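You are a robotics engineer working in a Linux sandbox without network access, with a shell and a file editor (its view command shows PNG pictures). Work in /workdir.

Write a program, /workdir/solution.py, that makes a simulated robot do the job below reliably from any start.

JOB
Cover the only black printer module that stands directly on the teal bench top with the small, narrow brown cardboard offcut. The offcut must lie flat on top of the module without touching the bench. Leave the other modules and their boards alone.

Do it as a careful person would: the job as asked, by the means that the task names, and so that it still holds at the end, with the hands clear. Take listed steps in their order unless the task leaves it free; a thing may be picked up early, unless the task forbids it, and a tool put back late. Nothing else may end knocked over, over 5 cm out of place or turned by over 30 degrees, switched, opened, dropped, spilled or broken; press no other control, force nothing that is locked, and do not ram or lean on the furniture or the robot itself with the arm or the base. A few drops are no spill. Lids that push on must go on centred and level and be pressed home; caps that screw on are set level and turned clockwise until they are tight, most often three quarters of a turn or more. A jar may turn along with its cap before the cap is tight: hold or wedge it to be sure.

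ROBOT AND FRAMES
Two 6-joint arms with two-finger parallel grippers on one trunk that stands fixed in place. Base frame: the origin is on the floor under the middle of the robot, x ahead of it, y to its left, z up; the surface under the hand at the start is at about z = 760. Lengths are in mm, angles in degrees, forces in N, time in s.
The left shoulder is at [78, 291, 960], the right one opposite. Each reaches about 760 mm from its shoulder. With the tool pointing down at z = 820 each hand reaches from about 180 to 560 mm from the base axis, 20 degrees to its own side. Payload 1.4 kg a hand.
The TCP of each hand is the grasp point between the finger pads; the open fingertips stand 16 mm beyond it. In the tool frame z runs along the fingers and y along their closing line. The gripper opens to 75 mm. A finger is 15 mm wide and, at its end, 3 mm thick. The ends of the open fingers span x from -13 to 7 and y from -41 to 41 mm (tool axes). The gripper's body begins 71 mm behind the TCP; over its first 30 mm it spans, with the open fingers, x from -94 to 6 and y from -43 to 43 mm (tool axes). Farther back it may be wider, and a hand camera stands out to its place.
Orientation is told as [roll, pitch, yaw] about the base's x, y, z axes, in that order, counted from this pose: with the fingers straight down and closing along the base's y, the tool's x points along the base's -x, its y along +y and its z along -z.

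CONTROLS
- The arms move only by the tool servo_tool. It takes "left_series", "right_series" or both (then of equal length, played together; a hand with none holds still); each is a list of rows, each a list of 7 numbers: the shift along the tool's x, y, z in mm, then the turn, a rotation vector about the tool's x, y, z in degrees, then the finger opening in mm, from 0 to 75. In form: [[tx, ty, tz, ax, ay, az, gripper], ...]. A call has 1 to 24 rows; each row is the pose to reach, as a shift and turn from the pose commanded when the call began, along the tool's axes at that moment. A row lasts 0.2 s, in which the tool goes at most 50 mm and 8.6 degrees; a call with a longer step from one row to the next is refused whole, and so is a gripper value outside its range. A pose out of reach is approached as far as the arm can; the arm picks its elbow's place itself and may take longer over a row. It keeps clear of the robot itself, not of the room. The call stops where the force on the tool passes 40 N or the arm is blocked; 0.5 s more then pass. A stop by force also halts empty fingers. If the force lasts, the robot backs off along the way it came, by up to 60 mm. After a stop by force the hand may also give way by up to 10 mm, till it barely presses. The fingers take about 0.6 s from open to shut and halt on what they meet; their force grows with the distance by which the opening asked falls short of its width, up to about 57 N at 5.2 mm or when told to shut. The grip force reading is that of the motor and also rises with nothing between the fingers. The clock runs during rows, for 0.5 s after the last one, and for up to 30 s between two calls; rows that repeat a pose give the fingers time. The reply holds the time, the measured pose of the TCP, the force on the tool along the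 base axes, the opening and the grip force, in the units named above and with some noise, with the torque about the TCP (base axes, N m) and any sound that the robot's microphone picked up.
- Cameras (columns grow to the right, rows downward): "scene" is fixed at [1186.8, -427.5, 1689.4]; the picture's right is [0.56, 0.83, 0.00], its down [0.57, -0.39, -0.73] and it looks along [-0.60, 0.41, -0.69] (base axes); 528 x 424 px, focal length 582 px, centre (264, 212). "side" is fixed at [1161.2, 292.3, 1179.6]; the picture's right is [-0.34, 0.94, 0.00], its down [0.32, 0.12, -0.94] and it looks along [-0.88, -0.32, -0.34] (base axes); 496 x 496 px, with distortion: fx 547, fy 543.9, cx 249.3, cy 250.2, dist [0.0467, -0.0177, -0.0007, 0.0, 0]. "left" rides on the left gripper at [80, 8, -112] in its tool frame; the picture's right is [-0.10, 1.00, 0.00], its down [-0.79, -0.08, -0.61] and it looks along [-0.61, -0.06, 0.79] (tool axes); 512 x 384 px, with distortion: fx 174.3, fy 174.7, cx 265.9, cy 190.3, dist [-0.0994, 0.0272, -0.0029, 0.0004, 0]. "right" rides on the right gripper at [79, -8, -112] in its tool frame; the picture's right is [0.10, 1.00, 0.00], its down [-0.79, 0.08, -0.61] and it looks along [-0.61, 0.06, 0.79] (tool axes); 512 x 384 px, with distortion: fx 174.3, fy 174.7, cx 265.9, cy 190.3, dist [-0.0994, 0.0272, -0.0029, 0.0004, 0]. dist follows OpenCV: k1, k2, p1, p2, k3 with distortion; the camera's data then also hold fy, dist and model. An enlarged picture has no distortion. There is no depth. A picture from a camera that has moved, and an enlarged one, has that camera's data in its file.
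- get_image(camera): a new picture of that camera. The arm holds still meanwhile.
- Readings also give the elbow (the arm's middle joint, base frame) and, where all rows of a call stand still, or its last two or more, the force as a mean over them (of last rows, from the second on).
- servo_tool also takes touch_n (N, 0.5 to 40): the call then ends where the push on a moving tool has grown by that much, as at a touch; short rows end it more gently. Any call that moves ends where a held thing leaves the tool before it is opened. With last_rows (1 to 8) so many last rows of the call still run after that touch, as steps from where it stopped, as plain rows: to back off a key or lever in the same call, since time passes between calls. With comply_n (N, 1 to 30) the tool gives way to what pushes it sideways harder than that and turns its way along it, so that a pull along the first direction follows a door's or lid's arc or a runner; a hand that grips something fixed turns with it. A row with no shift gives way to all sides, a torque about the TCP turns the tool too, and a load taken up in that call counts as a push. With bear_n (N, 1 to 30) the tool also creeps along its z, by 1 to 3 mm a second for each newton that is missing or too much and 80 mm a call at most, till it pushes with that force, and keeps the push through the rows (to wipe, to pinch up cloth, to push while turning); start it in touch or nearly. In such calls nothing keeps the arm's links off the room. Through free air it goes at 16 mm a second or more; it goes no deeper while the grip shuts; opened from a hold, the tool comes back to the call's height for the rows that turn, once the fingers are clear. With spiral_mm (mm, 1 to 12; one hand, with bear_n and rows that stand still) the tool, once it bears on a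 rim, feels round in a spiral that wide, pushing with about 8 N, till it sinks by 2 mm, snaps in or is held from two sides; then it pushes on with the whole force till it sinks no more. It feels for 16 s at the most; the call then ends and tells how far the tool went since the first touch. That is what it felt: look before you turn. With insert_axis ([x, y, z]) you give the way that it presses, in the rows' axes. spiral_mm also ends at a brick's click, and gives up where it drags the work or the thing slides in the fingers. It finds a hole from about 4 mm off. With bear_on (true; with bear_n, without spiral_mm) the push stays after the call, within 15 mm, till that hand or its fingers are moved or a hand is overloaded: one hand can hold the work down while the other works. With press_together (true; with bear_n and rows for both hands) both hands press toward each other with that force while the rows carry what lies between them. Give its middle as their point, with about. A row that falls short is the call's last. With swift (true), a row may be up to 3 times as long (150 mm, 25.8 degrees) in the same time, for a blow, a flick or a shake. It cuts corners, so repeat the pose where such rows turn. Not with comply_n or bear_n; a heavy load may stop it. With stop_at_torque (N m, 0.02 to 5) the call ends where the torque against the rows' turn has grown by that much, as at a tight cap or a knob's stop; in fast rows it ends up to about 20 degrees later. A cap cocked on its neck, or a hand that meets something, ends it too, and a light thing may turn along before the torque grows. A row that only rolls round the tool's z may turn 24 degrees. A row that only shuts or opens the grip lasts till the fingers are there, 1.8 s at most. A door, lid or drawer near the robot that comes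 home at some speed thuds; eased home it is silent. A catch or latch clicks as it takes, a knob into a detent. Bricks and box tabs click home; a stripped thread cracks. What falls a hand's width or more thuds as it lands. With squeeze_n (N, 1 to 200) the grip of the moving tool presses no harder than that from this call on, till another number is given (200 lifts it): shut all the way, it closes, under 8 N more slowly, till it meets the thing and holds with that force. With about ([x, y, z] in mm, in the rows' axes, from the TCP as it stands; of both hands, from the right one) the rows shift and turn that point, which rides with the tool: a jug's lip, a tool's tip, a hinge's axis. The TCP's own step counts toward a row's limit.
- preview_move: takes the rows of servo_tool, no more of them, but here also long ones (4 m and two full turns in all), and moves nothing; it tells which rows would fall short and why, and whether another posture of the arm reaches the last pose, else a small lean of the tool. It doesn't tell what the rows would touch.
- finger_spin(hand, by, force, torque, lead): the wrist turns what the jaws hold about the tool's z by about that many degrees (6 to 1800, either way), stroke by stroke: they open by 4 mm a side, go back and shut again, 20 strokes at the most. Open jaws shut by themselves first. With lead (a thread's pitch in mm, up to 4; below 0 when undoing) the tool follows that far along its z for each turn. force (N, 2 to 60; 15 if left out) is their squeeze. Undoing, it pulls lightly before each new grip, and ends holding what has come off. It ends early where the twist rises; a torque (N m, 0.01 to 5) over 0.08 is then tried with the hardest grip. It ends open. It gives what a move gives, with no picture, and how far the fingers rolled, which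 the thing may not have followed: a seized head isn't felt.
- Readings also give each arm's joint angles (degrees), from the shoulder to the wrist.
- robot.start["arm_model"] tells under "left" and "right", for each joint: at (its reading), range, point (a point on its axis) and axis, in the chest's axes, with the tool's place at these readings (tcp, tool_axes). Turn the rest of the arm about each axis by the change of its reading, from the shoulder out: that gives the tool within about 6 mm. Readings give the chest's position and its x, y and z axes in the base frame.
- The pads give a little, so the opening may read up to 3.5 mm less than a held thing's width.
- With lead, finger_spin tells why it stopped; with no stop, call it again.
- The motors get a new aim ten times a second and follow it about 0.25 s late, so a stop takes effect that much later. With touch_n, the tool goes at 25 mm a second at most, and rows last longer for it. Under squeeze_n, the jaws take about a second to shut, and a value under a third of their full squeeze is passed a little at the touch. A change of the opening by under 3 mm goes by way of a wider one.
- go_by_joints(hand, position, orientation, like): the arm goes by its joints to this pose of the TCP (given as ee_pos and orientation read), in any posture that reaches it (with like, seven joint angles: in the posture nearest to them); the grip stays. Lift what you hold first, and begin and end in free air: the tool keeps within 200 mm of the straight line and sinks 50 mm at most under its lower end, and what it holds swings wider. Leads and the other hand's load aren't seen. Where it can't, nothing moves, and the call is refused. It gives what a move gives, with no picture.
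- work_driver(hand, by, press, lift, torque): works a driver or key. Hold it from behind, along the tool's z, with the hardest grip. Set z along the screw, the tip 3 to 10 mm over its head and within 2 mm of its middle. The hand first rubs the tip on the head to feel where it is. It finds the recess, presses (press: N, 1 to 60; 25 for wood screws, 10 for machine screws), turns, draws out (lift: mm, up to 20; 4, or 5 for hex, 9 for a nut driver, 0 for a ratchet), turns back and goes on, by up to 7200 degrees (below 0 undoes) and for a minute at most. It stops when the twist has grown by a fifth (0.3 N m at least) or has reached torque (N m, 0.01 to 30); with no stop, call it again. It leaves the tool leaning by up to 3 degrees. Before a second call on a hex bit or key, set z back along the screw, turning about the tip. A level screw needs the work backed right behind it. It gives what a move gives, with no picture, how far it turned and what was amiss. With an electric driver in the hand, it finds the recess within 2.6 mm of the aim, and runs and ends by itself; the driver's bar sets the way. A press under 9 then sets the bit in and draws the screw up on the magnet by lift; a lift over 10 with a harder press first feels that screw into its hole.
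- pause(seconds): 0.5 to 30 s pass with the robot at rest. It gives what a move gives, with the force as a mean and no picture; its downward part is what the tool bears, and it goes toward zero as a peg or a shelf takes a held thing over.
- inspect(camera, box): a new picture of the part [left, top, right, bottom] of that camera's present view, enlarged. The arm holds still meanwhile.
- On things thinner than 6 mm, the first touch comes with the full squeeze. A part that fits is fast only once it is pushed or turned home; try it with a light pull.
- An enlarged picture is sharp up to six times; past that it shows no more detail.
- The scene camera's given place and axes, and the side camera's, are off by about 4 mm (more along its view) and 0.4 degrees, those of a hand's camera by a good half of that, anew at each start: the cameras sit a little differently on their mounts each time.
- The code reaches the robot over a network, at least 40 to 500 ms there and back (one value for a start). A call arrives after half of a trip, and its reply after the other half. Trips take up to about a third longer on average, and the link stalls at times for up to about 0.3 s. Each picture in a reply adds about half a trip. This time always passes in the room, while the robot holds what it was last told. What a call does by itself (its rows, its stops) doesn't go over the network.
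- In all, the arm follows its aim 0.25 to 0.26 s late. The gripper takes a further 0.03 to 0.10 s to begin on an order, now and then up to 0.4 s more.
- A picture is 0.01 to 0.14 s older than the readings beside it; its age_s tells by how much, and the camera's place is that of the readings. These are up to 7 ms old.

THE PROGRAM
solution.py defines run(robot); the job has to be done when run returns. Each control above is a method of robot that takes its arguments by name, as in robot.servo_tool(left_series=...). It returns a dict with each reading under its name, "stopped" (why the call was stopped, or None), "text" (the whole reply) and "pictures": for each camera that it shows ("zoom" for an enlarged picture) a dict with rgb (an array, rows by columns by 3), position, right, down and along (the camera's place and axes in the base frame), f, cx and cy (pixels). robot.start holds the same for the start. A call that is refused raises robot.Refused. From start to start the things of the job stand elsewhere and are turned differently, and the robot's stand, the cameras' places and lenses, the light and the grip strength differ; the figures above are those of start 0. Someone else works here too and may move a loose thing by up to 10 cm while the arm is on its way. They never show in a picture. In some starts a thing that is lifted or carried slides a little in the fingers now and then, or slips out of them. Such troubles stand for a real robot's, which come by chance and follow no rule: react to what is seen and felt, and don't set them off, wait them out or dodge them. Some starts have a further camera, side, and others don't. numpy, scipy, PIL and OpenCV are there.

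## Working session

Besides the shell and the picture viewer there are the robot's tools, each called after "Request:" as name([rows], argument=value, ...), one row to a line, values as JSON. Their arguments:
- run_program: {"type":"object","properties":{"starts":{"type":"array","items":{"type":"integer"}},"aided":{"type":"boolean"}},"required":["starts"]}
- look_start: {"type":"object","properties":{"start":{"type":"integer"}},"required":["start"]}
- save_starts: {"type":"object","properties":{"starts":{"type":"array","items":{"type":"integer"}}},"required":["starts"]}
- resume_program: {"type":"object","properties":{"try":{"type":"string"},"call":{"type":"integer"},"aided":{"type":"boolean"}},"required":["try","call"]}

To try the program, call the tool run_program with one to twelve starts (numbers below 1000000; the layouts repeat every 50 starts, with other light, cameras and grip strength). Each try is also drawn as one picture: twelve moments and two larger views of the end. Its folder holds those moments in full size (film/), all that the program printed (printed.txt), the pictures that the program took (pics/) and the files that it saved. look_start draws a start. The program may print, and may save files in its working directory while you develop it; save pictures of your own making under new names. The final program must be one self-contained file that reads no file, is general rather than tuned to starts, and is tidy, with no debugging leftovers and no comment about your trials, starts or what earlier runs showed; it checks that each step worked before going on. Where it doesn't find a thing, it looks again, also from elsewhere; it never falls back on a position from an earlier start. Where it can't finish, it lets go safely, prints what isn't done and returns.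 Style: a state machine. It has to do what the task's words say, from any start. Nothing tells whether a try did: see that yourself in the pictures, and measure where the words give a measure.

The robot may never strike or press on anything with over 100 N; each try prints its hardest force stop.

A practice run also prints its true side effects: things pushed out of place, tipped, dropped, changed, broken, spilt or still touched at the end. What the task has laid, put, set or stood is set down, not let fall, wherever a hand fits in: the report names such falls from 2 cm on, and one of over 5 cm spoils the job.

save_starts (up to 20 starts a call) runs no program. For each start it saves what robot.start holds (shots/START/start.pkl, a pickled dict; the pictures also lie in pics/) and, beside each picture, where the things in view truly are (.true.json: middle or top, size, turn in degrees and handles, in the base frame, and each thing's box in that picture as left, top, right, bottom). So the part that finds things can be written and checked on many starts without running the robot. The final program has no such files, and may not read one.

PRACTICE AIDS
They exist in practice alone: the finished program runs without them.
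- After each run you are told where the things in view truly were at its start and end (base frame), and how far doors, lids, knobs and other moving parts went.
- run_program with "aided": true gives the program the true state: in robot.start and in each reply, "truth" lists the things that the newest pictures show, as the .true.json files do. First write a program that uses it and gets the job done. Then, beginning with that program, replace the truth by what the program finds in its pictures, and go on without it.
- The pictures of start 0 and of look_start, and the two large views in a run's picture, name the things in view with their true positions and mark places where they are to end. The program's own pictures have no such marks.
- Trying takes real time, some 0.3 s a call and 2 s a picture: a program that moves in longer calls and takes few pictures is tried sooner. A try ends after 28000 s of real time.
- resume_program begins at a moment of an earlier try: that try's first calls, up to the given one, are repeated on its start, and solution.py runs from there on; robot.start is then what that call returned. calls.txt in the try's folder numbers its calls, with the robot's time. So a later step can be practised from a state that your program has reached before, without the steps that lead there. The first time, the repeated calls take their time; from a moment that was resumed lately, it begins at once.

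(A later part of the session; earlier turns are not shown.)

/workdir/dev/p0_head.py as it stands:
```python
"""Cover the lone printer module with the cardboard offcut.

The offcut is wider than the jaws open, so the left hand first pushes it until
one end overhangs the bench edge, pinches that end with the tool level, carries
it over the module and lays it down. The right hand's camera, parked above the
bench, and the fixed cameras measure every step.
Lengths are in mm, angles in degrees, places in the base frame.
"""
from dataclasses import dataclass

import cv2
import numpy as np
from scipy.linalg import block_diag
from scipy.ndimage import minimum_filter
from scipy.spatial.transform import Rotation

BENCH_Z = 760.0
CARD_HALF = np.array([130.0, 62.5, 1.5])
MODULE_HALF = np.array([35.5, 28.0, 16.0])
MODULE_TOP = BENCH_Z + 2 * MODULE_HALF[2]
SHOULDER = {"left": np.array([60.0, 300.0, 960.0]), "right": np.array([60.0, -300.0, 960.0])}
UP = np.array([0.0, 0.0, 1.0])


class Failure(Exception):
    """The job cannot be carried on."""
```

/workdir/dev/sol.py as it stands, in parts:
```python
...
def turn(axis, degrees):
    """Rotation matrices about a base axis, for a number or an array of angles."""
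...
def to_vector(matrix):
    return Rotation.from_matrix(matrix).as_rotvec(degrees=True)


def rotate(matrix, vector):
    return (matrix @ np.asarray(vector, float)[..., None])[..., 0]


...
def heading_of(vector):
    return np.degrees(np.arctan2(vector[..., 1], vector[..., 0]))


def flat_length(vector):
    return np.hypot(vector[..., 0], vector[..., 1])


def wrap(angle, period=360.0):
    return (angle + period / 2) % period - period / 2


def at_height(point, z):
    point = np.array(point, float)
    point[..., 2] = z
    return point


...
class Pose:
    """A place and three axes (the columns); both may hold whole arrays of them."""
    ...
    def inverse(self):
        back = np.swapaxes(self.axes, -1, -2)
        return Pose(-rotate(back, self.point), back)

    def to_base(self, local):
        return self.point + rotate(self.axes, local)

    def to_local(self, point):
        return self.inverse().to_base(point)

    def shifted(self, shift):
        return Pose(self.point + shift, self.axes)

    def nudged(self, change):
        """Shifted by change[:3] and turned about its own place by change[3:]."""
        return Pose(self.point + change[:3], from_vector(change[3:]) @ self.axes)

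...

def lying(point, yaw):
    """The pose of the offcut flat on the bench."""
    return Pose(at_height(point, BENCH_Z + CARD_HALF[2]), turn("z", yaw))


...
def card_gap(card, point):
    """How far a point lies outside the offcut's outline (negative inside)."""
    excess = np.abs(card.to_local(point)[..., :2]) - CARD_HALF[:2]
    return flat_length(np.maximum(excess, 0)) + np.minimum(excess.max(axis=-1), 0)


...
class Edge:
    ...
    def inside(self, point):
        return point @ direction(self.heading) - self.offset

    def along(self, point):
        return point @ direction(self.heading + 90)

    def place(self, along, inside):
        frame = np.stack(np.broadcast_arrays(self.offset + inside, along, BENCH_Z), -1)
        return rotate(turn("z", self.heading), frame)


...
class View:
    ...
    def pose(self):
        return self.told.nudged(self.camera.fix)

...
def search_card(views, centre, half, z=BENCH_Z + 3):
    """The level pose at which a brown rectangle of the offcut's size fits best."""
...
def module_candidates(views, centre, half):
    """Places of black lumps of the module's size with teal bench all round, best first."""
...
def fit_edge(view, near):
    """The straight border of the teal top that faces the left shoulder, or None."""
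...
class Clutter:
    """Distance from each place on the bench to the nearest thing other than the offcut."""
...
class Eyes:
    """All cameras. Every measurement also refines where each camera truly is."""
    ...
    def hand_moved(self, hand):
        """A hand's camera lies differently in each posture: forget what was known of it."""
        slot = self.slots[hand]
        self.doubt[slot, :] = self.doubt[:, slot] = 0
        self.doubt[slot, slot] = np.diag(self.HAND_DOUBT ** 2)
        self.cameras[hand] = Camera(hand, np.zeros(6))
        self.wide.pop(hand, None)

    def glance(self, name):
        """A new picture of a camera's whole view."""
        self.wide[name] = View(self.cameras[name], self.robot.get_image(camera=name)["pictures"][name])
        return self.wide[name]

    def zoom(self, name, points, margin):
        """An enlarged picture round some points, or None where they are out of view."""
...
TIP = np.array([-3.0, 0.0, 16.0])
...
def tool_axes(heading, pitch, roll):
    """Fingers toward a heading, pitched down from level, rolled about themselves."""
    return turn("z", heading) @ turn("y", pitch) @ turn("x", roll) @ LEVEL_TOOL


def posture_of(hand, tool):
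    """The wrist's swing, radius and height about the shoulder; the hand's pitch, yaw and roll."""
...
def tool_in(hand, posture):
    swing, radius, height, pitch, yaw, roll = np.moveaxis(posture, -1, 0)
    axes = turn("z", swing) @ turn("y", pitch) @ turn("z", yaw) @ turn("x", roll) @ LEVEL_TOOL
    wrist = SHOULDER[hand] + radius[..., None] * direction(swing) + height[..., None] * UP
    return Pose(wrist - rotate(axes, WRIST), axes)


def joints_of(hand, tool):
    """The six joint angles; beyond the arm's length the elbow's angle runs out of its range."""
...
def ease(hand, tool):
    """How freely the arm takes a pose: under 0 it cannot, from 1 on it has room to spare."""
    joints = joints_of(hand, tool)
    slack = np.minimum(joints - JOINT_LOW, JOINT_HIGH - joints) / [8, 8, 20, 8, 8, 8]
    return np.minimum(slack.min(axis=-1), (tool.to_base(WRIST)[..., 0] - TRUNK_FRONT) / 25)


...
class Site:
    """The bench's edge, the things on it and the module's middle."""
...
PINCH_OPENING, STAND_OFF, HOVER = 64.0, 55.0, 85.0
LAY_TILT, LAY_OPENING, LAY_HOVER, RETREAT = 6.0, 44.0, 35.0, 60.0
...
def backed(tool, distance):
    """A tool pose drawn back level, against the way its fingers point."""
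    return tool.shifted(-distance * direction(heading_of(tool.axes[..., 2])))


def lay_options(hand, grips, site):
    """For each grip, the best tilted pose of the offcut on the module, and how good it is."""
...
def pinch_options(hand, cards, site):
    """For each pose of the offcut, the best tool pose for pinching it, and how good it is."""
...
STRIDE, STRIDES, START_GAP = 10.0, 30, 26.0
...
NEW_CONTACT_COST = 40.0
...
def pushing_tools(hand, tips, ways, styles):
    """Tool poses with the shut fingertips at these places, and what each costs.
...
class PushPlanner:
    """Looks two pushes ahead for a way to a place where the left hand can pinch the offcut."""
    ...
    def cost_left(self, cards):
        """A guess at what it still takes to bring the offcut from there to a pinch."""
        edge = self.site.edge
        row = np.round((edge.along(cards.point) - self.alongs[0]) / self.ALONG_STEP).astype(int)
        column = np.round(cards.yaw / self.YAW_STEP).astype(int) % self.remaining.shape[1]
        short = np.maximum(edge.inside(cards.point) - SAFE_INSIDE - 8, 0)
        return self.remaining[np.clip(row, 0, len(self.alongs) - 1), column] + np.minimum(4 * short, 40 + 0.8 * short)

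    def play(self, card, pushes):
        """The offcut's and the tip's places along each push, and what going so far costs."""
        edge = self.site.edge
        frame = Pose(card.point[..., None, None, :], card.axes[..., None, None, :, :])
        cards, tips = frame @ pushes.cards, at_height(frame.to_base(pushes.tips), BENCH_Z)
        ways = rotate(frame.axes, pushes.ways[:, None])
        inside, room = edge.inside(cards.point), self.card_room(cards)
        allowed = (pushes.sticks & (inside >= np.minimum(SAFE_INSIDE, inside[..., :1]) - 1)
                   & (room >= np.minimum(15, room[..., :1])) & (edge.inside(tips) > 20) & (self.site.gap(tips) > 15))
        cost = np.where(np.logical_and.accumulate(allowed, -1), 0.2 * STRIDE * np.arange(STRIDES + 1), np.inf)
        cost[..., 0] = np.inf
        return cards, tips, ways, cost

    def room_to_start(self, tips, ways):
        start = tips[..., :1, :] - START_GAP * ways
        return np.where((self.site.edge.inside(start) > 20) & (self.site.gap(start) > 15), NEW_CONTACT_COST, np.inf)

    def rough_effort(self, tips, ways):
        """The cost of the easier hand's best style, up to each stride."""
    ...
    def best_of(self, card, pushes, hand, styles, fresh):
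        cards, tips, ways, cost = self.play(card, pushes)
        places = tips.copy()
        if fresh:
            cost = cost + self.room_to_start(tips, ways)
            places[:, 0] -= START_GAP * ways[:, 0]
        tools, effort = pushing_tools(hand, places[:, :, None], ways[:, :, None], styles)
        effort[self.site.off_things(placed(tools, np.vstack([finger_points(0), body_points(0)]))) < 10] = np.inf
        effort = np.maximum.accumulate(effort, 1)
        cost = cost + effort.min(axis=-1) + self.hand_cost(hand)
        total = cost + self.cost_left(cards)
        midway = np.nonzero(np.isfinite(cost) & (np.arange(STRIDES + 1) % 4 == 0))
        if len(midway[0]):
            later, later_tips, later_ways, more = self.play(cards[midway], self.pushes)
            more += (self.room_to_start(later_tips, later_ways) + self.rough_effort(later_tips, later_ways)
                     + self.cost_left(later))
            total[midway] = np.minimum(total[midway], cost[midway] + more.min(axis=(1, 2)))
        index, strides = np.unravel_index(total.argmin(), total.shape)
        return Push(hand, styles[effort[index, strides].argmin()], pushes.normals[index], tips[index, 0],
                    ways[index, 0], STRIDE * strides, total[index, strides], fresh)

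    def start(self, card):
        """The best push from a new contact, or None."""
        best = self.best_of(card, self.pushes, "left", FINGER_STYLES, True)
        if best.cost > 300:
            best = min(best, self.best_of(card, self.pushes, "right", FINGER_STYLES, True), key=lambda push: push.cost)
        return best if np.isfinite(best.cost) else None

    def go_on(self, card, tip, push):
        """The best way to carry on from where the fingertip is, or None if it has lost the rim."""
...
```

```bash
cd /workdir/dev; cat > p4_arm.py <<'E'


# -------------------------------------------------------------------- arms

class Arm:
    """One arm: its commanded pose, its read pose, and the error its camera found in that."""
    DOWN = np.diag([-1.0, 1.0, -1.0])

    def __init__(self, robot, hand):
        self.robot, self.hand = robot, hand
        self.read(robot.start)
        self.command = self.reading
        self.opening = 75.0
        self.error = Pose(np.zeros(3), np.eye(3))

    def read(self, reply):
        turned = Rotation.from_euler("xyz", reply[self.hand + "_orientation"], degrees=True)
        self.reading = Pose(np.array(reply[self.hand + "_ee_pos"], float), turned.as_matrix() @ self.DOWN)

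    @property
    def tool(self):
        return self.reading @ self.error

    def travel(self, target):
        """Go to a pose through free air, well above the bench."""
        angles = Rotation.from_matrix(target.axes @ self.DOWN).as_euler("xyz", degrees=True)
        self.error = Pose(np.zeros(3), np.eye(3))
        try:
            self.read(self.robot.go_by_joints(hand=self.hand, position=target.point.tolist(), orientation=angles.tolist(),
                                              like=np.insert(joints_of(self.hand, target), 2, 0).tolist()))
            self.command = target
        except self.robot.Refused:
            self.move(target)
        return np.linalg.norm(self.reading.point - target.point) < 40

    def move(self, target, opening=None, step=20.0, rest=0):
        """Servo to a pose along an even change of posture; False if the arm was stopped."""
        first, last = posture_of(self.hand, self.command), posture_of(self.hand, target)
        path = tool_in(self.hand, np.linspace(first, last, 21))
        way = np.linalg.norm(np.diff(path.point, axis=0), axis=1).max() / step
        swing = np.linalg.norm(to_vector(np.swapaxes(path.axes[:-1], 1, 2) @ path.axes[1:]), axis=1).max() / (step / 5)
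        opening = self.opening if opening is None else opening
        count = max(1, int(np.ceil(20 * max(way, swing))), int(abs(opening - self.opening) / step))
        shares = np.minimum(np.arange(1, count + rest + 1) / count, 1)
        openings = self.opening + shares * (opening - self.opening)
        for part in np.array_split(np.arange(len(shares)), -(-len(shares) // 24)):
            path = tool_in(self.hand, first + shares[part, None] * (last - first))
            steps = self.command.inverse() @ path
            rows = np.column_stack([steps.point, to_vector(steps.axes), np.clip(openings[part], 0, 75)])
            reply = self.robot.servo_tool(**{self.hand + "_series": rows.tolist()})
            self.read(reply)
            self.opening = openings[part[-1]]
            self.command = self.reading if reply["stopped"] else path[-1]
            log("   move", self.hand, reply["clock"], self.reading.point, "lag", difference(self.reading, self.command), "F", reply[self.hand + "_ft_force"], "j", joints_of(self.hand, self.reading), reply["stopped"] or "", extra(reply))  # DEV
            if reply["stopped"]:
                return False
        return True

    def steer(self, target, tolerance=3.0, step=12.0):
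        """Bring the tool itself, which trails its command, to a pose; False if it won't get there."""
        for _ in range(6):
            change = difference(target, self.tool)
            if np.linalg.norm(change[:3]) < tolerance and np.linalg.norm(change[3:]) < tolerance / 2:
                break
            if not self.move(self.command.nudged(change), step=step):
                return False
        return np.linalg.norm(target.point - self.tool.point) < 3 * tolerance

    def rise(self, height):
        return self.move(Pose(at_height(self.command.point, max(height, self.command.point[2])), self.command.axes))
E
cat >> p1_geom.py <<'E'
E
python3 - <<'E'
s=open('/workdir/dev/p1_geom.py').read()
s=s.replace('''def lying(point, yaw):''','''def difference(pose, other):
    """The shift and turn that nudge the other pose into the first."""
    return np.concatenate([pose.point - other.point, to_vector(pose.axes @ other.axes.T)])


def lying(point, yaw):''')
open('/workdir/dev/p1_geom.py','w').write(s)
s=open('/workdir/dev/p3b_push.py').read()
a=s.index("        midway = np.nonzero("); b=s.index("        index, strides = np.unravel_index")
s=s[:a]+'''        for midway in zip(*np.nonzero(np.isfinite(cost) & (np.arange(STRIDES + 1) % 4 == 0))):
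            if cost[midway] + NEW_CONTACT_COST < total.min():
                later, later_tips, later_ways, more = self.play(cards[midway], self.pushes)
                more += (self.room_to_start(later_tips, later_ways) + self.rough_effort(later_tips, later_ways)
                         + self.cost_left(later))
                total[midway] = min(total[midway], cost[midway] + more.min())
'''+s[b:]
s=s.replace('''        frame = Pose(card.point[..., None, None, :], card.axes[..., None, None, :, :])
        cards, tips = frame @ pushes.cards, at_height(frame.to_base(pushes.tips), BENCH_Z)
        ways = rotate(frame.axes, pushes.ways[:, None])
''','''        cards, tips = card @ pushes.cards, at_height(card.to_base(pushes.tips), BENCH_Z)
        ways = rotate(card.axes, pushes.ways[:, None])
''')
open('/workdir/dev/p3b_push.py','w').write(s)
E
cat > p5_job.py <<'E'


# --------------------------------------------------------------------- job

def lookout(place, heading, pitch):
    """The tool pose that puts a hand's camera at a place."""
    axes = tool_axes(heading, pitch, 0)
    return Pose(np.array(place, float) - axes @ [80, 0, -112], axes)


LOOKOUTS = [{"left": lookout([230, 330, 1170], -35, 52), "right": lookout([205, -325, 1170], 38, 58)},
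            {"left": lookout([300, 260, 1220], -25, 58), "right": lookout([260, -400, 1220], 25, 66)},
            {"left": lookout([260, 420, 1120], -20, 50), "right": lookout([330, -240, 1200], 50, 56)}]
BENCH_MIDDLE = np.array([560.0, 0.0, BENCH_Z])
TRAVEL_Z = BENCH_Z + 150
ON_BENCH = np.array([15, 15, 0.1, 0.02, 0.02, 8])
IN_AIR = np.array([15, 15, 12, 5, 5, 6])


class Job:
    """The state machine: each state is a method that returns the next state's name."""
    VISITS = {"survey": 8, "plan": 90, "touch_down": 16, "push": 70, "pinch": 7, "carry": 7, "lay": 7, "verify": 7}

    def __init__(self, robot):
        self.eyes = Eyes(robot)
        self.arms = {hand: Arm(robot, hand) for hand in SHOULDER}
        self.posts = dict.fromkeys(SHOULDER)
        self.card = self.site = self.planner = self.stroke = self.pinch_pose = self.hold = None
        self.touching = False

    def run(self):
        state, visits = "survey", dict.fromkeys(self.VISITS, 0)
        while state != "done":
            visits[state] += 1
            if visits[state] > self.VISITS[state]:
                raise Failure(f"the step '{state}' keeps going wrong")
            log("STATE", state)  # DEV
            state = getattr(self, state)()

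    # Looking

    @property
    def watchers(self):
        return self.eyes.fixed + [hand for hand, post in self.posts.items() if post is not None]

    def station(self, hand, post):
        """Park a hand, open, where its camera overlooks the bench."""
        if self.posts[hand] is not post:
            arm = self.take(hand)
            arm.rise(TRAVEL_Z)
            arm.travel(post)
            arm.move(arm.command, opening=75)
            self.eyes.hand_moved(hand)
            self.posts[hand] = post

    def take(self, hand):
        """Put a hand to work: its camera no longer watches."""
        self.posts[hand] = None
        return self.arms[hand]

    def find_card(self, guess, spread, half=160):
        """The offcut near a guess, failing that anywhere round it, or None."""
        card = self.eyes.card(self.watchers, guess, spread)
        card = card or self.search(guess.point, half, spread)
        report_card(self, card)  # DEV
        return card

    def search(self, centre, half, spread):
        for name in sorted(self.watchers, key=["scene", "right", "side", "left"].index):
            guess = search_card([self.eyes.glance(name)], centre, half, centre[2] + CARD_HALF[2])
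            card = guess and self.eyes.card(self.watchers, guess, spread)
            if card:
                return card
        return None

    def find_module(self):
        views = [self.eyes.glance(name) for name in self.watchers if name != "side" and self.eyes.cameras[name].aligned]
        for guess in module_candidates(views, BENCH_MIDDLE, 450)[:6]:
            module = self.eyes.module(self.watchers, guess)
            if module is not None:
                return module
        return None

    def find_edge(self):
        for name in ("right", "scene", "side"):
            if name in self.watchers and self.eyes.cameras[name].aligned:
                view = self.eyes.zoom(name, self.card.point, 280)
                edge = view and fit_edge(view, self.card.point)
                if edge:
                    return edge
        return None

    def card_stayed(self):
        """Look at the offcut on the bench again; False if it is no longer where it was."""
        before, self.card = self.card, self.find_card(self.card, ON_BENCH)
        return (self.card is not None and flat_length(self.card.point - before.point) < 10
                and abs(wrap(self.card.yaw - before.yaw, 180)) < 5)

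    def register(self, arm):
        """Find where the tool truly is from its camera's view of the offcut."""
        self.eyes.hand_moved(arm.hand)
        view = self.eyes.glance(arm.hand)
        if self.eyes.card([arm.hand], self.card, np.array([1, 1, 0.1, 0.02, 0.02, 0.3])):
            arm.error = arm.reading.inverse() @ view.pose @ view.told.inverse() @ arm.reading
        log("   register", view.camera.aligned, difference(arm.tool, arm.reading))  # DEV

    # Moving

    def lift_finger(self):
        """Ease the fingertip back from the offcut, then raise it."""
        if self.touching:
            arm = self.arms[self.stroke.hand]
            slack = at_height(arm.reading.to_base(TIP) - arm.command.to_base(TIP), 0)
            arm.move(arm.command.shifted(slack - 12 * self.stroke.way), step=10)
            arm.move(arm.command.shifted(45 * UP - 8 * self.stroke.way), step=10)
            arm.rise(TRAVEL_Z)
            self.touching = False

    def let_go(self):
        """Open the left hand and draw it level off the offcut's end, then up."""
        arm = self.arms["left"]
        arm.move(arm.command, opening=max(arm.opening, LAY_OPENING), step=4, rest=3)
        self.hold = None
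        arm.move(backed(arm.command, RETREAT), step=8)
        arm.rise(TRAVEL_Z)

    def approach(self, hand, tool, opening):
        """Bring a hand to a pose above its work, the other hand watching."""
        for other in SHOULDER:
            if other != hand and self.posts[other] is None:
                self.station(other, LOOKOUTS[0][other])
        arm = self.take(hand)
        arm.rise(TRAVEL_Z)
        arrived = arm.travel(Pose(at_height(tool.point, max(tool.point[2], TRAVEL_Z)), tool.axes))
        return arrived and arm.move(tool, opening=opening)

    # States

    def survey(self):
        """Find the offcut, the module and the bench's edge, from other lookouts if need be."""
        self.lift_finger()
        for posts in LOOKOUTS:
            for hand, post in posts.items():
                self.station(hand, post)
            self.card = self.search(BENCH_MIDDLE, 450, ON_BENCH)
            report_card(self, self.card)  # DEV
            module = self.find_module() if self.card else None
            edge = self.find_edge() if module is not None else None
            report_site(self, module, edge)  # DEV
            if edge:
                self.site = Site(edge, Clutter(self.eyes.glance("right"), self.card, edge), module)
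                self.planner = PushPlanner(self.site)
                return "plan"
        raise Failure("the offcut, the module or the bench's edge was not found")

    def plan(self):
        """Choose between pinching the offcut where it lies and pushing it on."""
        if self.card is None:
            return "survey"
        tools, merits = pinch_options("left", self.card[None], self.site)
        self.pinch_pose, stroke = tools[0], None
        if merits[0] < 0.55:
            if self.touching:
                stroke = self.planner.go_on(self.card, self.arms[self.stroke.hand].tool.to_base(TIP), self.stroke)
            if stroke is None or stroke.cost > self.stroke.cost + 5:
                options = [option for option in (stroke, self.planner.start(self.card)) if option]
                stroke = min(options, key=lambda option: option.cost + 10 * option.fresh, default=None)
        log("   plan merit %.2f" % merits[0], stroke and (stroke.hand, stroke.style, stroke.normal, self.card.to_local(stroke.contact), round(float(heading_of(stroke.way))), stroke.length, round(stroke.cost), stroke.fresh))  # DEV
        if stroke is None or stroke.fresh:
            self.lift_finger()
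        if stroke is None:
            if merits[0] <= 0:
                raise Failure("the offcut cannot be brought to a place where it can be pinched")
            return "pinch"
        self.stroke = stroke
        return "touch_down" if stroke.fresh else "push"

    def touch_down(self):
        """Set the shut fingertips on the bench beside the offcut."""
        stroke, arm = self.stroke, self.arms[self.stroke.hand]
        tip = stroke.contact - START_GAP * stroke.way
        tool = pushing_tools(stroke.hand, tip, stroke.way, stroke.style)[0]
        if not self.approach(stroke.hand, tool.shifted(55 * UP), 0):
            return "survey"
        if not self.card_stayed():
            return "plan"
        self.register(arm)
        arm.move(arm.command.shifted(tip + 25 * UP - arm.tool.to_base(TIP)), step=12)
        arm.move(arm.command.shifted(at_height(tip - arm.tool.to_base(TIP), 0)), step=12)
        self.touching = True
        free_lag = arm.reading.to_base(TIP)[2] - arm.command.to_base(TIP)[2]
        depth = arm.tool.to_base(TIP)[2] - BENCH_Z + 10
        for _ in range(5):
            if not arm.move(arm.command.shifted(-depth * UP), step=6):
                break
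            depth = 10 - (arm.reading.to_base(TIP)[2] - arm.command.to_base(TIP)[2] - free_lag)
            if depth < 3:
                log("   down", arm.tool.to_base(TIP) - tip)  # DEV
                if self.card_stayed():
                    return "push"
                break
        self.lift_finger()
        return "plan"

    def push(self):
        """Slide the fingertip a short way and see where the offcut went."""
        stroke, arm = self.stroke, self.arms[self.stroke.hand]
        length = min(stroke.length, 45)
        tip = arm.command.to_base(TIP) + (length + START_GAP * stroke.fresh) * stroke.way
        moved = arm.move(pushing_tools(stroke.hand, tip, stroke.way, stroke.style)[0], step=8)
        self.card = self.find_card(self.card.shifted(0.6 * length * stroke.way), ON_BENCH)
        log("   tip", self.card and self.card.to_local(arm.tool.to_base(TIP)))  # DEV
        if not moved:
            self.lift_finger()
        return "plan"

    def pinch(self):
        """Slide the open fingers over the overhanging end, shut them and lift."""
        arm, tool = self.arms["left"], self.pinch_pose
        ready = backed(tool, STAND_OFF)
        if not self.approach("left", ready.shifted(HOVER * UP), PINCH_OPENING):
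            return "survey"
        if not self.card_stayed():
            return "plan"
        self.register(arm)
        if not (arm.steer(ready, 4) and self.card_stayed() and arm.steer(tool)):
            self.let_go()
            return "survey"
        dev_look(self, "in")  # DEV
        arm.move(arm.command, opening=0, step=6, rest=4)
        dev_look(self, "shut")  # DEV
        heading = heading_of(tool.axes[:, 2])
        level = Pose(at_height(tool.point, self.card.point[2]), turn("z", heading) @ turn("y", np.degrees(np.arcsin(tool.axes[2, 2]))) @ turn("z", -heading) @ tool.axes)
        self.hold = level.inverse() @ self.card
        arm.move(arm.command.shifted((75 - 240 * tool.axes[2, 2]) * UP), step=10)
        return "carry" if self.card_held() else "survey"

    def card_held(self):
        """Look at the offcut in the hand; where it is not there, free the hand."""
        arm = self.arms["left"]
        self.card = self.find_card(arm.tool @ self.hold, IN_AIR, 90)
        if self.card is not None:
            grip = self.card.to_local(arm.tool.point)
            log("   grip", grip, "tilt %.1f" % self.card.tilt, difference(self.card, arm.tool @ self.hold))  # DEV
            if abs(grip[2]) < 25 and card_gap(self.card, arm.tool.point) < 25:
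                self.hold = arm.tool.inverse() @ self.card
                return True
        self.let_go()
        return False

    def laid_pose(self):
        """The tilted pose in which the offcut, as it is held, is to meet the module."""
        grip = self.hold.inverse()
        roll = 90 * np.sign(grip.axes[2, 1])
        grip = Pose(at_height(grip.point, 0), tool_axes(heading_of(grip.axes[:, 2]), 0, roll))
        cards, merits = lay_options("left", grip[None], self.site)
        log("   lay merit", merits)  # DEV
        return cards[0]

    def carry(self):
        """Take the offcut to a hover over the module."""
        arm = self.arms["left"]
        module = self.eyes.module(self.watchers, self.site.module)
        module = self.find_module() if module is None else module
        report_site(self, module, None)  # DEV
        if module is not None:
            self.site.module = module
        self.goal = self.laid_pose()
        arm.move(self.goal.shifted(65 * UP) @ self.hold.inverse(), step=14)
        return "lay" if self.card_held() else "survey"

    def lay(self):
        """Lower the offcut onto the module under the cameras' eyes and let it go."""
        arm = self.arms["left"]
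        for height, tolerance in ((LAY_HOVER, 8), (12, 4), (0, 4)):
            goal = self.goal.shifted(height * UP)
            for _ in range(5):
                change = difference(goal, self.card)
                log("   lay", height, change)  # DEV
                if np.linalg.norm(change[:3]) < tolerance and np.linalg.norm(change[3:5]) < 2:
                    break
                change[5] = 0
                arm.move(self.card.nudged(change) @ self.card.inverse() @ arm.command, step=6)
                if not self.card_held():
                    return "survey"
        dev_look(self, "lay")  # DEV
        self.let_go()
        return "verify"

    def verify(self):
        """With the hand away, check that the offcut lies flat and centred on the module."""
        self.station("left", LOOKOUTS[0]["left"])
        rest = Pose(at_height(self.site.module, MODULE_TOP + CARD_HALF[2]), turn("z", self.goal.yaw))
        self.card = self.find_card(rest, IN_AIR)
        log("   verify", self.card and (self.card.point - rest.point, self.card.tilt))  # DEV
        return "done"


def run(robot):
    job = Job(robot)
    try:
        job.run()
        print("The offcut lies flat on the module.")
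    except Failure as failure:
        print(f"Not done: the module is not covered, because {failure}.")
E
cat > p9_dev.py <<'E'


# DEV hooks
np.set_printoptions(precision=1, suppress=True, linewidth=220)
TRUTH = {}
VERBOSE = True
def log(*a):
    if VERBOSE or not str(a[0]).startswith("   move"):
        print(*[np.round(x, 1) if isinstance(x, (float, np.floating)) else x for x in a])
def extra(reply):
    return [l for l in reply["text"].split("\n") if "short" in l or "sound" in l or "reach" in l] or ""
def true_card():
    c = TRUTH.get("cardboard offcut")
    return c and (np.array(c["centre"]), c["yaw"], c.get("tilt"))
def report_card(job, card):
    t = true_card()
    e = job.site and card and (round(float(job.site.edge.along(card.point))), round(float(job.site.edge.inside(card.point))), round(float(wrap(card.yaw - 135, 180))))
    log("   card", card and card.point, card and card.tilt, e, "err", t and card and card.point - t[0], t and card and wrap(card.yaw - t[1], 180), t and t[2], USED[0])
def report_site(job, module, edge):
    m = TRUTH.get("printer module")
    log("   module", module, "err", None if m is None or module is None else ((module - m["centre"]) @ turn("z", m["yaw"]))[:2] + [0, 10.5], "edge", edge and (round(float(edge.heading), 1), round(float(edge.offset)), round(float(edge.inside(job.card.point)))), {n: c.fix for n, c in job.eyes.cameras.items() if n in SHOULDER})
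def dev_look(job, tag):
    for n in job.eyes.fixed:
        job.eyes.zoom(n, job.arms["left"].tool.point, 200)
    job.eyes.glance("left")
    log("   look", tag, true_card())
USED = [None]
_commit = Eyes.commit
def commit(self, views, state, doubt):
    USED[0] = [v.camera.name for v in views]
    _commit(self, views, state, doubt)
Eyes.commit = commit
class Spy:
    def __init__(s, robot):
        s.robot = robot
    def __getattr__(s, name):
        f = getattr(s.robot, name)
        if name in ("start", "Refused"):
            return f
        def call(**kw):
            r = f(**kw)
            t = r.get("truth") or []
            for x in (t if isinstance(t, list) else t["things"]):
                TRUTH[x["name"]] = x
            return r
        return call
_run = run
def run(robot):
    _run(Spy(robot))
E
cat > mk.sh <<'E'
cd /workdir/dev; cat p0_head.py p1_geom.py p2_vision.py p3_plan.py p3b_push.py p4_arm.py p5_job.py p9_dev.py > sol.py; cp sol.py ../solution.py
E
sh mk.sh; export OMP_NUM_THREADS=1; python3 -c "
from sol import *
for p in LOOKOUTS:
  for h,t in p.items(): print(h,t.point,joints_of(h,t),ease(h,t))
"; time python3 t5.py "[2,4]" 100
```

```text
left [ 338.1  254.3 1131. ] [  1.8 -11.5  83.6  74.7  70.3 -27.3] 1.4100712543525376
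right [ 305.2 -246.7 1117.4] [  6.1 -14.   86.5  79.6  73.8 -27.8] 0.804031513079547
left [ 415.3  206.2 1167.4] [ 13.2  19.7  36.5  92.4  83.8 -10.1] -0.8007732887568118
right [ 367.5 -349.9 1150.2] [-12.3  13.3  47.2 100.   75.7 -34.8] -1.7504653163338784
left [ 385.2  374.4 1085.6] [-21.2  -5.1  90.1  62.7  65.  -33.8] 2.915045633880476
right [ 412.9 -141.2 1151.9] [ 20.   21.1  39.7  88.9  73.8 -25.5] -0.36505063892072087
2 (289,104,-25) (289,104,-25)|l [15 22  0] L200 c187:..... (510,57,-11)|l [30 22  0] L60 c104:..... (618,49,-4) m0.60 t 3.1 3.0
4 (311,53,76) (311,53,76)|l [15 22  0] L280 c202:...... (594,94,52)|l [30 12  0] L100 c85:.. (679,55,39) m0.67 t 1.5 4.5
real	1m12.997s
user	0m32.486s
sys	0m39.406s
```

```bash
cd /workdir/dev; python3 - <<'E'
s=open('p5_job.py').read()
s=s.replace('lookout([300, 260, 1220], -25, 58)','lookout([240, 260, 1190], -15, 50)').replace('lookout([260, -400, 1220], 25, 66)','lookout([200, -390, 1160], 15, 54)').replace('lookout([330, -240, 1200], 50, 56)','lookout([260, -230, 1160], 50, 52)')
open('p5_job.py','w').write(s)
E
sh mk.sh; export OMP_NUM_THREADS=1; python3 -c "
from sol import *
for p in LOOKOUTS:
  for h,t in p.items(): print(h,t.point,joints_of(h,t),ease(h,t))
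"
```

```text
left [ 338.1  254.3 1131. ] [  1.8 -11.5  83.6  74.7  70.3 -27.3] 1.4100712543525376
right [ 305.2 -246.7 1117.4] [  6.1 -14.   86.5  79.6  73.8 -27.8] 0.804031513079547
left [ 368.7  225.5 1155.6] [13.1 -6.3 74.8 71.5 88.8 -1.4] 1.8109539394114584
right [ 326.1 -356.2 1116.4] [-19.3 -13.1  87.6  74.5  70.6 -28.9] 1.4377359857745429
left [ 385.2  374.4 1085.6] [-21.2  -5.1  90.1  62.7  65.  -33.8] 2.915045633880476
right [ 344.8 -128.9 1121. ] [ 26.3  -3.9  80.3  68.   75.7 -19.1] 2.247444248864536
```

Request:
run_program(starts=[1], aided=true)

```text
start 1: the program ran to its end; ended at 147 s after 147 calls; force stops 0; side effects: none; picture: runs/011_start1/film.png
truly, at the start (base frame, mm): cardboard offcut middle [620.0, 172.0, 761.0], turned 110.0 degrees; printer module middle [581.0, -198.0, 776.0], turned -82.0 degrees; small module board middle [591.0, -197.0, 761.0], turned -82.0 degrees; screwdriver cord middle [402.0, -456.0, 766.0]
truly, at the end (base frame, mm): cardboard offcut middle [568.0, -200.0, 793.0], turned 94.0 degrees; printer module middle [581.0, -198.0, 776.0], turned -82.0 degrees; screwdriver cord middle [402.0, -456.0, 766.0]
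truly, parts that move: direction switch slides from 0 (shut) to 8 (open) mm: -0 at the start, -0 to -0 on the way, -0 at the end
ve left 123.5 [542.1 -95.3 871.4] lag [ 2.5  1.9 -3.9  0.4  1.1  0.1] F [-4.4, 3.0, 3.0] j [ 29.1  59.7  94.1 -56.5  64.6  87.2]  
   card [ 568.3 -201.   852.7] 7.1 (254, 361, -40) err [-0.7 -2.  -1.3] -0.3 7 ['scene', 'side', 'right']
   grip [111.4  20.8   4.3] tilt 7.1 [ 0.7 -2.8 -4.4  1.1 -0.1 -0.2]
STATE lay
   lay 35.0 [  0.4  -1.5 -20.4  -2.    1.7   0.5]
   move left 126.1 [543.2 -96.4 849.6] lag [ 2.6  1.5 -2.5  0.5  1.2  0.5] F [-3.7, 2.7, 2.8] j [ 29.2  64.3  92.2 -59.8  64.9  90.1]  
   card [ 569.6 -202.5  832.9] 6.2 (254, 363, -40) err [-0.4 -2.5 -2.1] -0.0 6 ['scene', 'side', 'right']
   grip [111.6  20.7   4.8] tilt 6.2 [-0.1 -0.1 -0.6  0.1  0.1  0. ]
   lay 35.0 [-1.   0.1 -0.7 -0.1 -0.2 -0. ]
   lay 12 [ -1.    0.1 -23.7  -0.1  -0.2  -0. ]
   move left 129.0 [542.1 -97.5 825. ] lag [ 2.6  0.3 -3.1  0.6  1.5  0.4] F [-2.9, 2.5, 2.7] j [ 29.3  68.7  90.1 -62.1  65.   90.2]  
   card [ 569.1 -202.9  808.9] 6.1 (253, 363, -40) err [ 0.1 -1.9 -2.1] -0.1 6 ['scene', 'side', 'right']
   grip [110.9  21.4   4.5] tilt 6.1 [ 0.7  0.8  0.4  0.  -0.2  0. ]
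   lay 12 [-0.5  0.5  0.4 -0.1 -0.1  0.1]
   lay 0 [ -0.5   0.5 -11.6  -0.1  -0.1   0.1]
   move left 131.2 [540.9 -97.2 813.7] lag [ 1.9  0.1 -2.6  0.6  1.6  0.4] F [-3.0, 1.7, 3.0] j [ 29.4  70.7  89.4 -63.3  65.   90.2]  
   card [ 568.1 -202.4  797. ] 6.2 (253, 362, -40) err [ 0.1 -2.4 -2. ] -0.0 6 ['scene', 'side', 'right']
   grip [110.8  21.5   4.8] tilt 6.2 [ 0.3  0.2 -0.5  0.1  0.1  0.1]
   lay 0 [ 0.5 -0.   0.2 -0.1 -0.2 -0. ]
   look lay (array([ 568., -200.,  799.]), 95.0, 6)
   move left 137.1 [541.6 -97.4 815.5] lag [ 2.6 -0.1 -0.8  0.   1.   0.5] F [-0.8, 1.4, 0.9] j [ 29.4  71.   89.1 -64.2  65.   90.4]  
   move left 139.5 [505.3 -49.3 805.5] lag [  0.8  -1.1 -10.8   0.5   1.9   0.6] F [4.1, -2.1, -5.4] j [ 26.2  66.7 105.5 -75.2  62.   90. ]  
   move left 141.2 [508.7 -49.9 904.1] lag [ 4.2 -1.7 -5.9  0.   0.9  0.6] F [3.8, -2.1, -3.8] j [ 26.   48.6 111.4 -64.2  61.8  90. ]  
STATE verify
   move left 142.1 [508.7 -49.9 904. ] lag [ 4.2 -1.7 -6.   0.   0.9  0.6] F [2.5, -1.8, -1.7] j [ 26.   48.6 111.4 -64.2  61.8  90. ]  
   move left 145.0 [ 338.1  252.9 1130. ] lag [-0.  -1.4 -1.  -0.3  0.1 -0.1] F [-2.0, -1.3, -2.8] j [  1.9 -11.6  84.   74.4  70.1 -27.1]  
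   card [ 568.3 -202.8  791.7] 0.1 (253, 362, -40) err [ 0.3 -2.8 -1.3] 0.6 0 ['scene', 'side', 'left', 'right']
   verify (array([-0.3, -0.4, -1.8]), np.float64(0.07171865766647594))
The offcut lies flat on the module.
```

```bash
cd /workdir; head -75 runs/011_start1/printed.txt | cut -c1-200; ls runs/011_start1 runs/011_start1/film
```

```text
STATE survey
   move left 1.1 [350.7 183.4 948.9] lag [0.1 0.2 0.  0.  0.  0.1] F [-0.2, 0.6, -0.1] j [19.3 18.1 90.5 71.1 90.3 19.3]  
   move left 3.3 [ 340.8  254.1 1134.5] lag [ 2.7 -0.2  3.5  0.1 -1.1  0.3] F [-0.6, -0.5, -0.4] j [  2.  -11.6  83.2  74.   70.7 -27. ]  
   move right 4.2 [ 353.3 -172.6  948.4] lag [-0. -0.  0. -0.  0.  0.] F [-0.2, -0.3, 0.3] j [20.5 19.8 88.5 71.8 89.6 20.3]  
   move right 6.5 [ 307.6 -246.6 1119.8] lag [ 2.4  0.1  2.4 -0.2 -1.1 -0.2] F [-0.2, 0.8, 0.8] j [  6.4 -14.3  86.4  78.8  74.3 -27.5]  
   card [618.7 173.8 760. ] 0.0 None err [-1.3  1.8 -1. ] 0.6 0 ['scene', 'side', 'left', 'right']
   module [ 567. -199.  776.] err [-1.  -3.5] edge (-44.4, 186, 135) {'right': array([-6.8, -0.5, -6.1,  2.1, -0.5, -1.8]), 'left': array([-5.8, -1.5,  2.8,  0.9, -1.7, -2. ])}
STATE plan
   plan merit -2.53 ('left', array([42,  0,  0]), np.int64(0), array([-130.,   36.,   -0.]), 81, np.float64(110.0), 102, True)
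STATE touch_down
   move left 32.2 [ 338.9  254.3 1132.3] lag [ 0.8  0.   1.3  0.1 -0.3  0.2] F [-0.4, -0.3, -0.7] j [  1.9 -11.5  83.4  74.6  70.5 -27.1]  
   move left 35.7 [616.1  18.8 833.1] lag [ 1.1 -0.8  8.2 -0.4 -0.6 -0.1] F [-0.3, -0.4, 2.2] j [26.8 59.1 57.5 20.7 89.9 -0. ]  
   card [618.4 173.2 760. ] 0.0 (556, 135, -24) err [-1.6  1.2 -1. ] 0.6 0 ['scene', 'side', 'right']
   register True [-2.1 -1.1  0.1  1.1 -0.9 -1.9]
   move left 39.1 [617.5  19.5 795.7] lag [ 1.5 -2.3  9.4 -0.4 -0.6  0. ] F [1.0, -1.6, 1.5] j [26.7 62.5 59.7 15.1 89.9 -0. ]  
   move left 40.0 [618.1  20.5 795. ] lag [ 2.5 -2.8  8.7 -0.3 -0.6  0.1] F [0.9, -1.1, 1.4] j [26.6 62.6 59.7 15.  89.9 -0.1]  
   move left 42.0 [617.9  21.3 776.2] lag [ 2.3 -2.  25.3 -0.4 -0.7  0.2] F [-1.2, -0.1, 7.8] j [26.5 64.3 60.9 12.  90.  -0. ]  
   down [0.9 0.3 6.7]
   card [618.1 173.3 760. ] 0.0 (556, 135, -24) err [-1.9  1.3 -1. ] 0.6 0 ['scene', 'side', 'right']
STATE push
   move left 45.6 [635.8  59.5 775.5] lag [  9.2 -32.5  24.6  -5.3  -3.3  -3.2] F [4.1, -0.4, 7.2] j [21.5 61.9 68.4  2.6 86.   1.3]  
   card [617.9 196.8 760. ] 0.0 (573, 118, -23) err [-2.1  0.8 -1. ] 0.3 0 ['scene', 'side', 'right']
   tip [-144.7   28.8    7. ]
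STATE plan
   plan merit -1.49 ('left', array([42,  0,  0]), np.int64(0), array([-130. ,   28.8,   -0. ]), 87, np.float64(80.0), 56, False)
STATE push
   move left 48.8 [645.2 107.7 774.8] lag [ 16.3 -28.3  23.9  -3.9  -4.8  -2.6] F [4.6, -4.2, 1.8] j [17.4 59.8 73.4 -0.9 87.4  0.8]  
   card [615.5 234.3 760. ] 0.0 (598, 90, -22) err [-1.5  0.3 -1. ] 0.0 0 ['scene', 'side', 'right']
   tip [-138.3   14.5    6.4]
STATE plan
   plan merit 0.26 ('left', array([42,  0,  0]), np.int64(0), array([-130. ,   14.5,   -0. ]), 81, np.float64(50.0), 48, False)
STATE push
   move left 52.0 [653.9 152.1 774.6] lag [ 17.9 -27.4  23.7  -3.5  -5.   -2.7] F [6.1, -3.9, 2.7] j [13.2 59.  75.  -1.6 87.4  0.8]  
   card [610.6 273.2 760. ] 0.0 (622, 60, -20) err [-1.4  0.2 -1. ] 0.2 0 ['scene', 'side', 'right']
   tip [-137.9    4.5    6.2]
STATE plan
   plan merit 0.52 ('left', array([42,  0,  0]), np.int64(0), array([-130. ,    4.5,   -0. ]), 69, np.float64(10.0), 40, False)
STATE push
   move left 54.2 [655.1 161.  774.3] lag [ 15.5 -27.6  23.4  -3.5  -4.8  -2.8] F [0.0, -2.1, 2.6] j [12.4 58.9 75.1 -1.5 87.4  0.8]  
   card [609.2 280.2 760. ] 0.0 (626, 54, -19) err [-1.8  0.2 -1. ] -0.2 0 ['scene', 'side', 'right']
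   tip [-137.2    2.6    5.8]
STATE plan
   plan merit 0.49 ('left', array([30, 22,  0]), np.int64(-90), array([-25. ,  62.5,  -0. ]), 56, np.float64(20.0), 78, True)
   move left 61.6 [656.5 158.  775.2] lag [ 5.1  9.4 24.3  1.1 -1.2  0.9] F [-12.6, 4.9, 5.8] j [14.3 61.6 66.6  8.9 93.9  2.3]  
   move left 63.3 [645.1 144.6 781.3] lag [ -3.3   3.4 -14.6   0.8   1.2   0.2] F [-0.2, 0.8, -3.2] j [15.6 60.6 65.9 12.9 93.7  3.4]  
   move left 65.2 [646.9 145.  897.5] lag [ -1.5   3.8 -12.5   0.7   1.    0.2] F [-2.5, 0.8, -2.6] j [15.5 53.2 52.9 33.1 93.5  3.3]  
STATE touch_down
   move left 66.2 [647.  145.  897.7] lag [ -1.4   3.8 -12.3   0.7   1.    0.2] F [-0.1, -0.7, -2.2] j [15.5 53.2 52.8 33.2 93.5  3.3]  
   move left 69.0 [543.2 217.9 834.9] lag [ 1.3  2.3  7.   0.3 -0.5  0.3] F [0.5, -0.2, 2.6] j [ 2.6 46.1 75.6 38.5 68.  -3.9]  
   card [608.  285.4 760. ] 0.0 (629, 49, -19) err [-1.  -0.6 -1. ] 0.3 0 ['scene', 'side', 'right']
   register True [-1.1 -0.2  1.5 -0.1 -1.4 -1.8]
   move left 72.4 [544.1 216.  796.4] lag [ 2.6  2.2  7.2  0.3 -0.6  0.2] F [-1.0, 0.4, 1.4] j [ 2.9 49.6 78.5 31.9 68.  -3.7]  
   move left 73.3 [542.8 216.1 794.8] lag [ 2.7  2.3  5.6  0.3 -0.5  0.2] F [0.4, 0.8, 1.6] j [ 2.9 49.6 79.  31.6 68.  -3.8]  
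   move left 75.2 [543.2 215.5 775.7] lag [ 3.1  1.7 20.2  0.1 -0.6  0.1] F [-2.7, 2.3, 7.3] j [ 2.9 51.6 80.  28.5 67.8 -3.8]  
   down [ 0.4 -0.6  4.6]
   card [608.  285.3 760. ] 0.0 (629, 49, -19) err [-1.  -0.7 -1. ] 0.3 0 ['scene', 'side', 'right']
STATE push
   move left 78.3 [546.8 222.3 774.9] lag [-19.  -28.8  19.1  -5.1   3.7  -2. ] F [-12.5, -4.1, 6.6] j [ 0.7 57.2 70.  38.1 63.7 -2.5]  
   card [608.2 285.4 760. ] 0.0 (629, 49, -19) err [-0.8 -0.6 -1. ] 0.3 0 ['scene', 'side', 'right']
   tip [-38.8  81.4   3.7]
STATE plan
   plan merit 0.46 ('left', array([30, 22,  0]), np.int64(-90), array([-38.8,  62.5,  -0. ]), 44, np.float64(10.0), 43, False)
STATE push
   move left 81.0 [552.5 227.8 775.1] lag [-21.4 -29.4  18.5  -6.7   4.4  -1.2] F [-8.9, -3.3, 5.6] j [ 0.6 62.8 58.4 48.4 65.5 -2.1]  
   card [608.4 285.5 760. ] 0.0 (630, 49, -19) err [-0.6 -0.5 -1. ] 0.3 0 ['scene', 'side', 'right']
   tip [-35.6  74.5   3.2]
STATE plan
   plan merit 0.47 ('left', array([30, 22,  0]), np.int64(-90), array([-35.6,  62.5,  -0. ]), 44, np.float64(10.0), 43, False)
STATE push
   move left 83.4 [557.8 233.4 774.9] lag [-23.3 -30.5  18.3  -5.7   5.1  -1.4] F [-15.5, -1.0, 7.0] j [ 0.3 65.3 53.1 52.1 66.8 -2.1]  
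   card [608.5 285.6 760. ] 0.0 (630, 49, -19) err [-0.5 -0.4 -1. ] 0.3 0 ['scene', 'side', 'right']
   tip [-32.7  67.4   2.8]
STATE plan
   plan merit 0.47 ('left', array([30, 22,  0]), np.int64(-90), array([-32.7,  62.5,  -0. ]), 50, np.float64(10.0), 39, False)
STATE push
runs/011_start1:
calls.txt
film
film.png
pics
printed.txt
solution.py

runs/011_start1/film:
00_0s.png
01_7s.png
02_32s.png
03_43s.png
04_54s.png
05_67s.png
06_79s.png
07_90s.png
08_103s.png
09_119s.png
10_133s.png
11_147s.png
```

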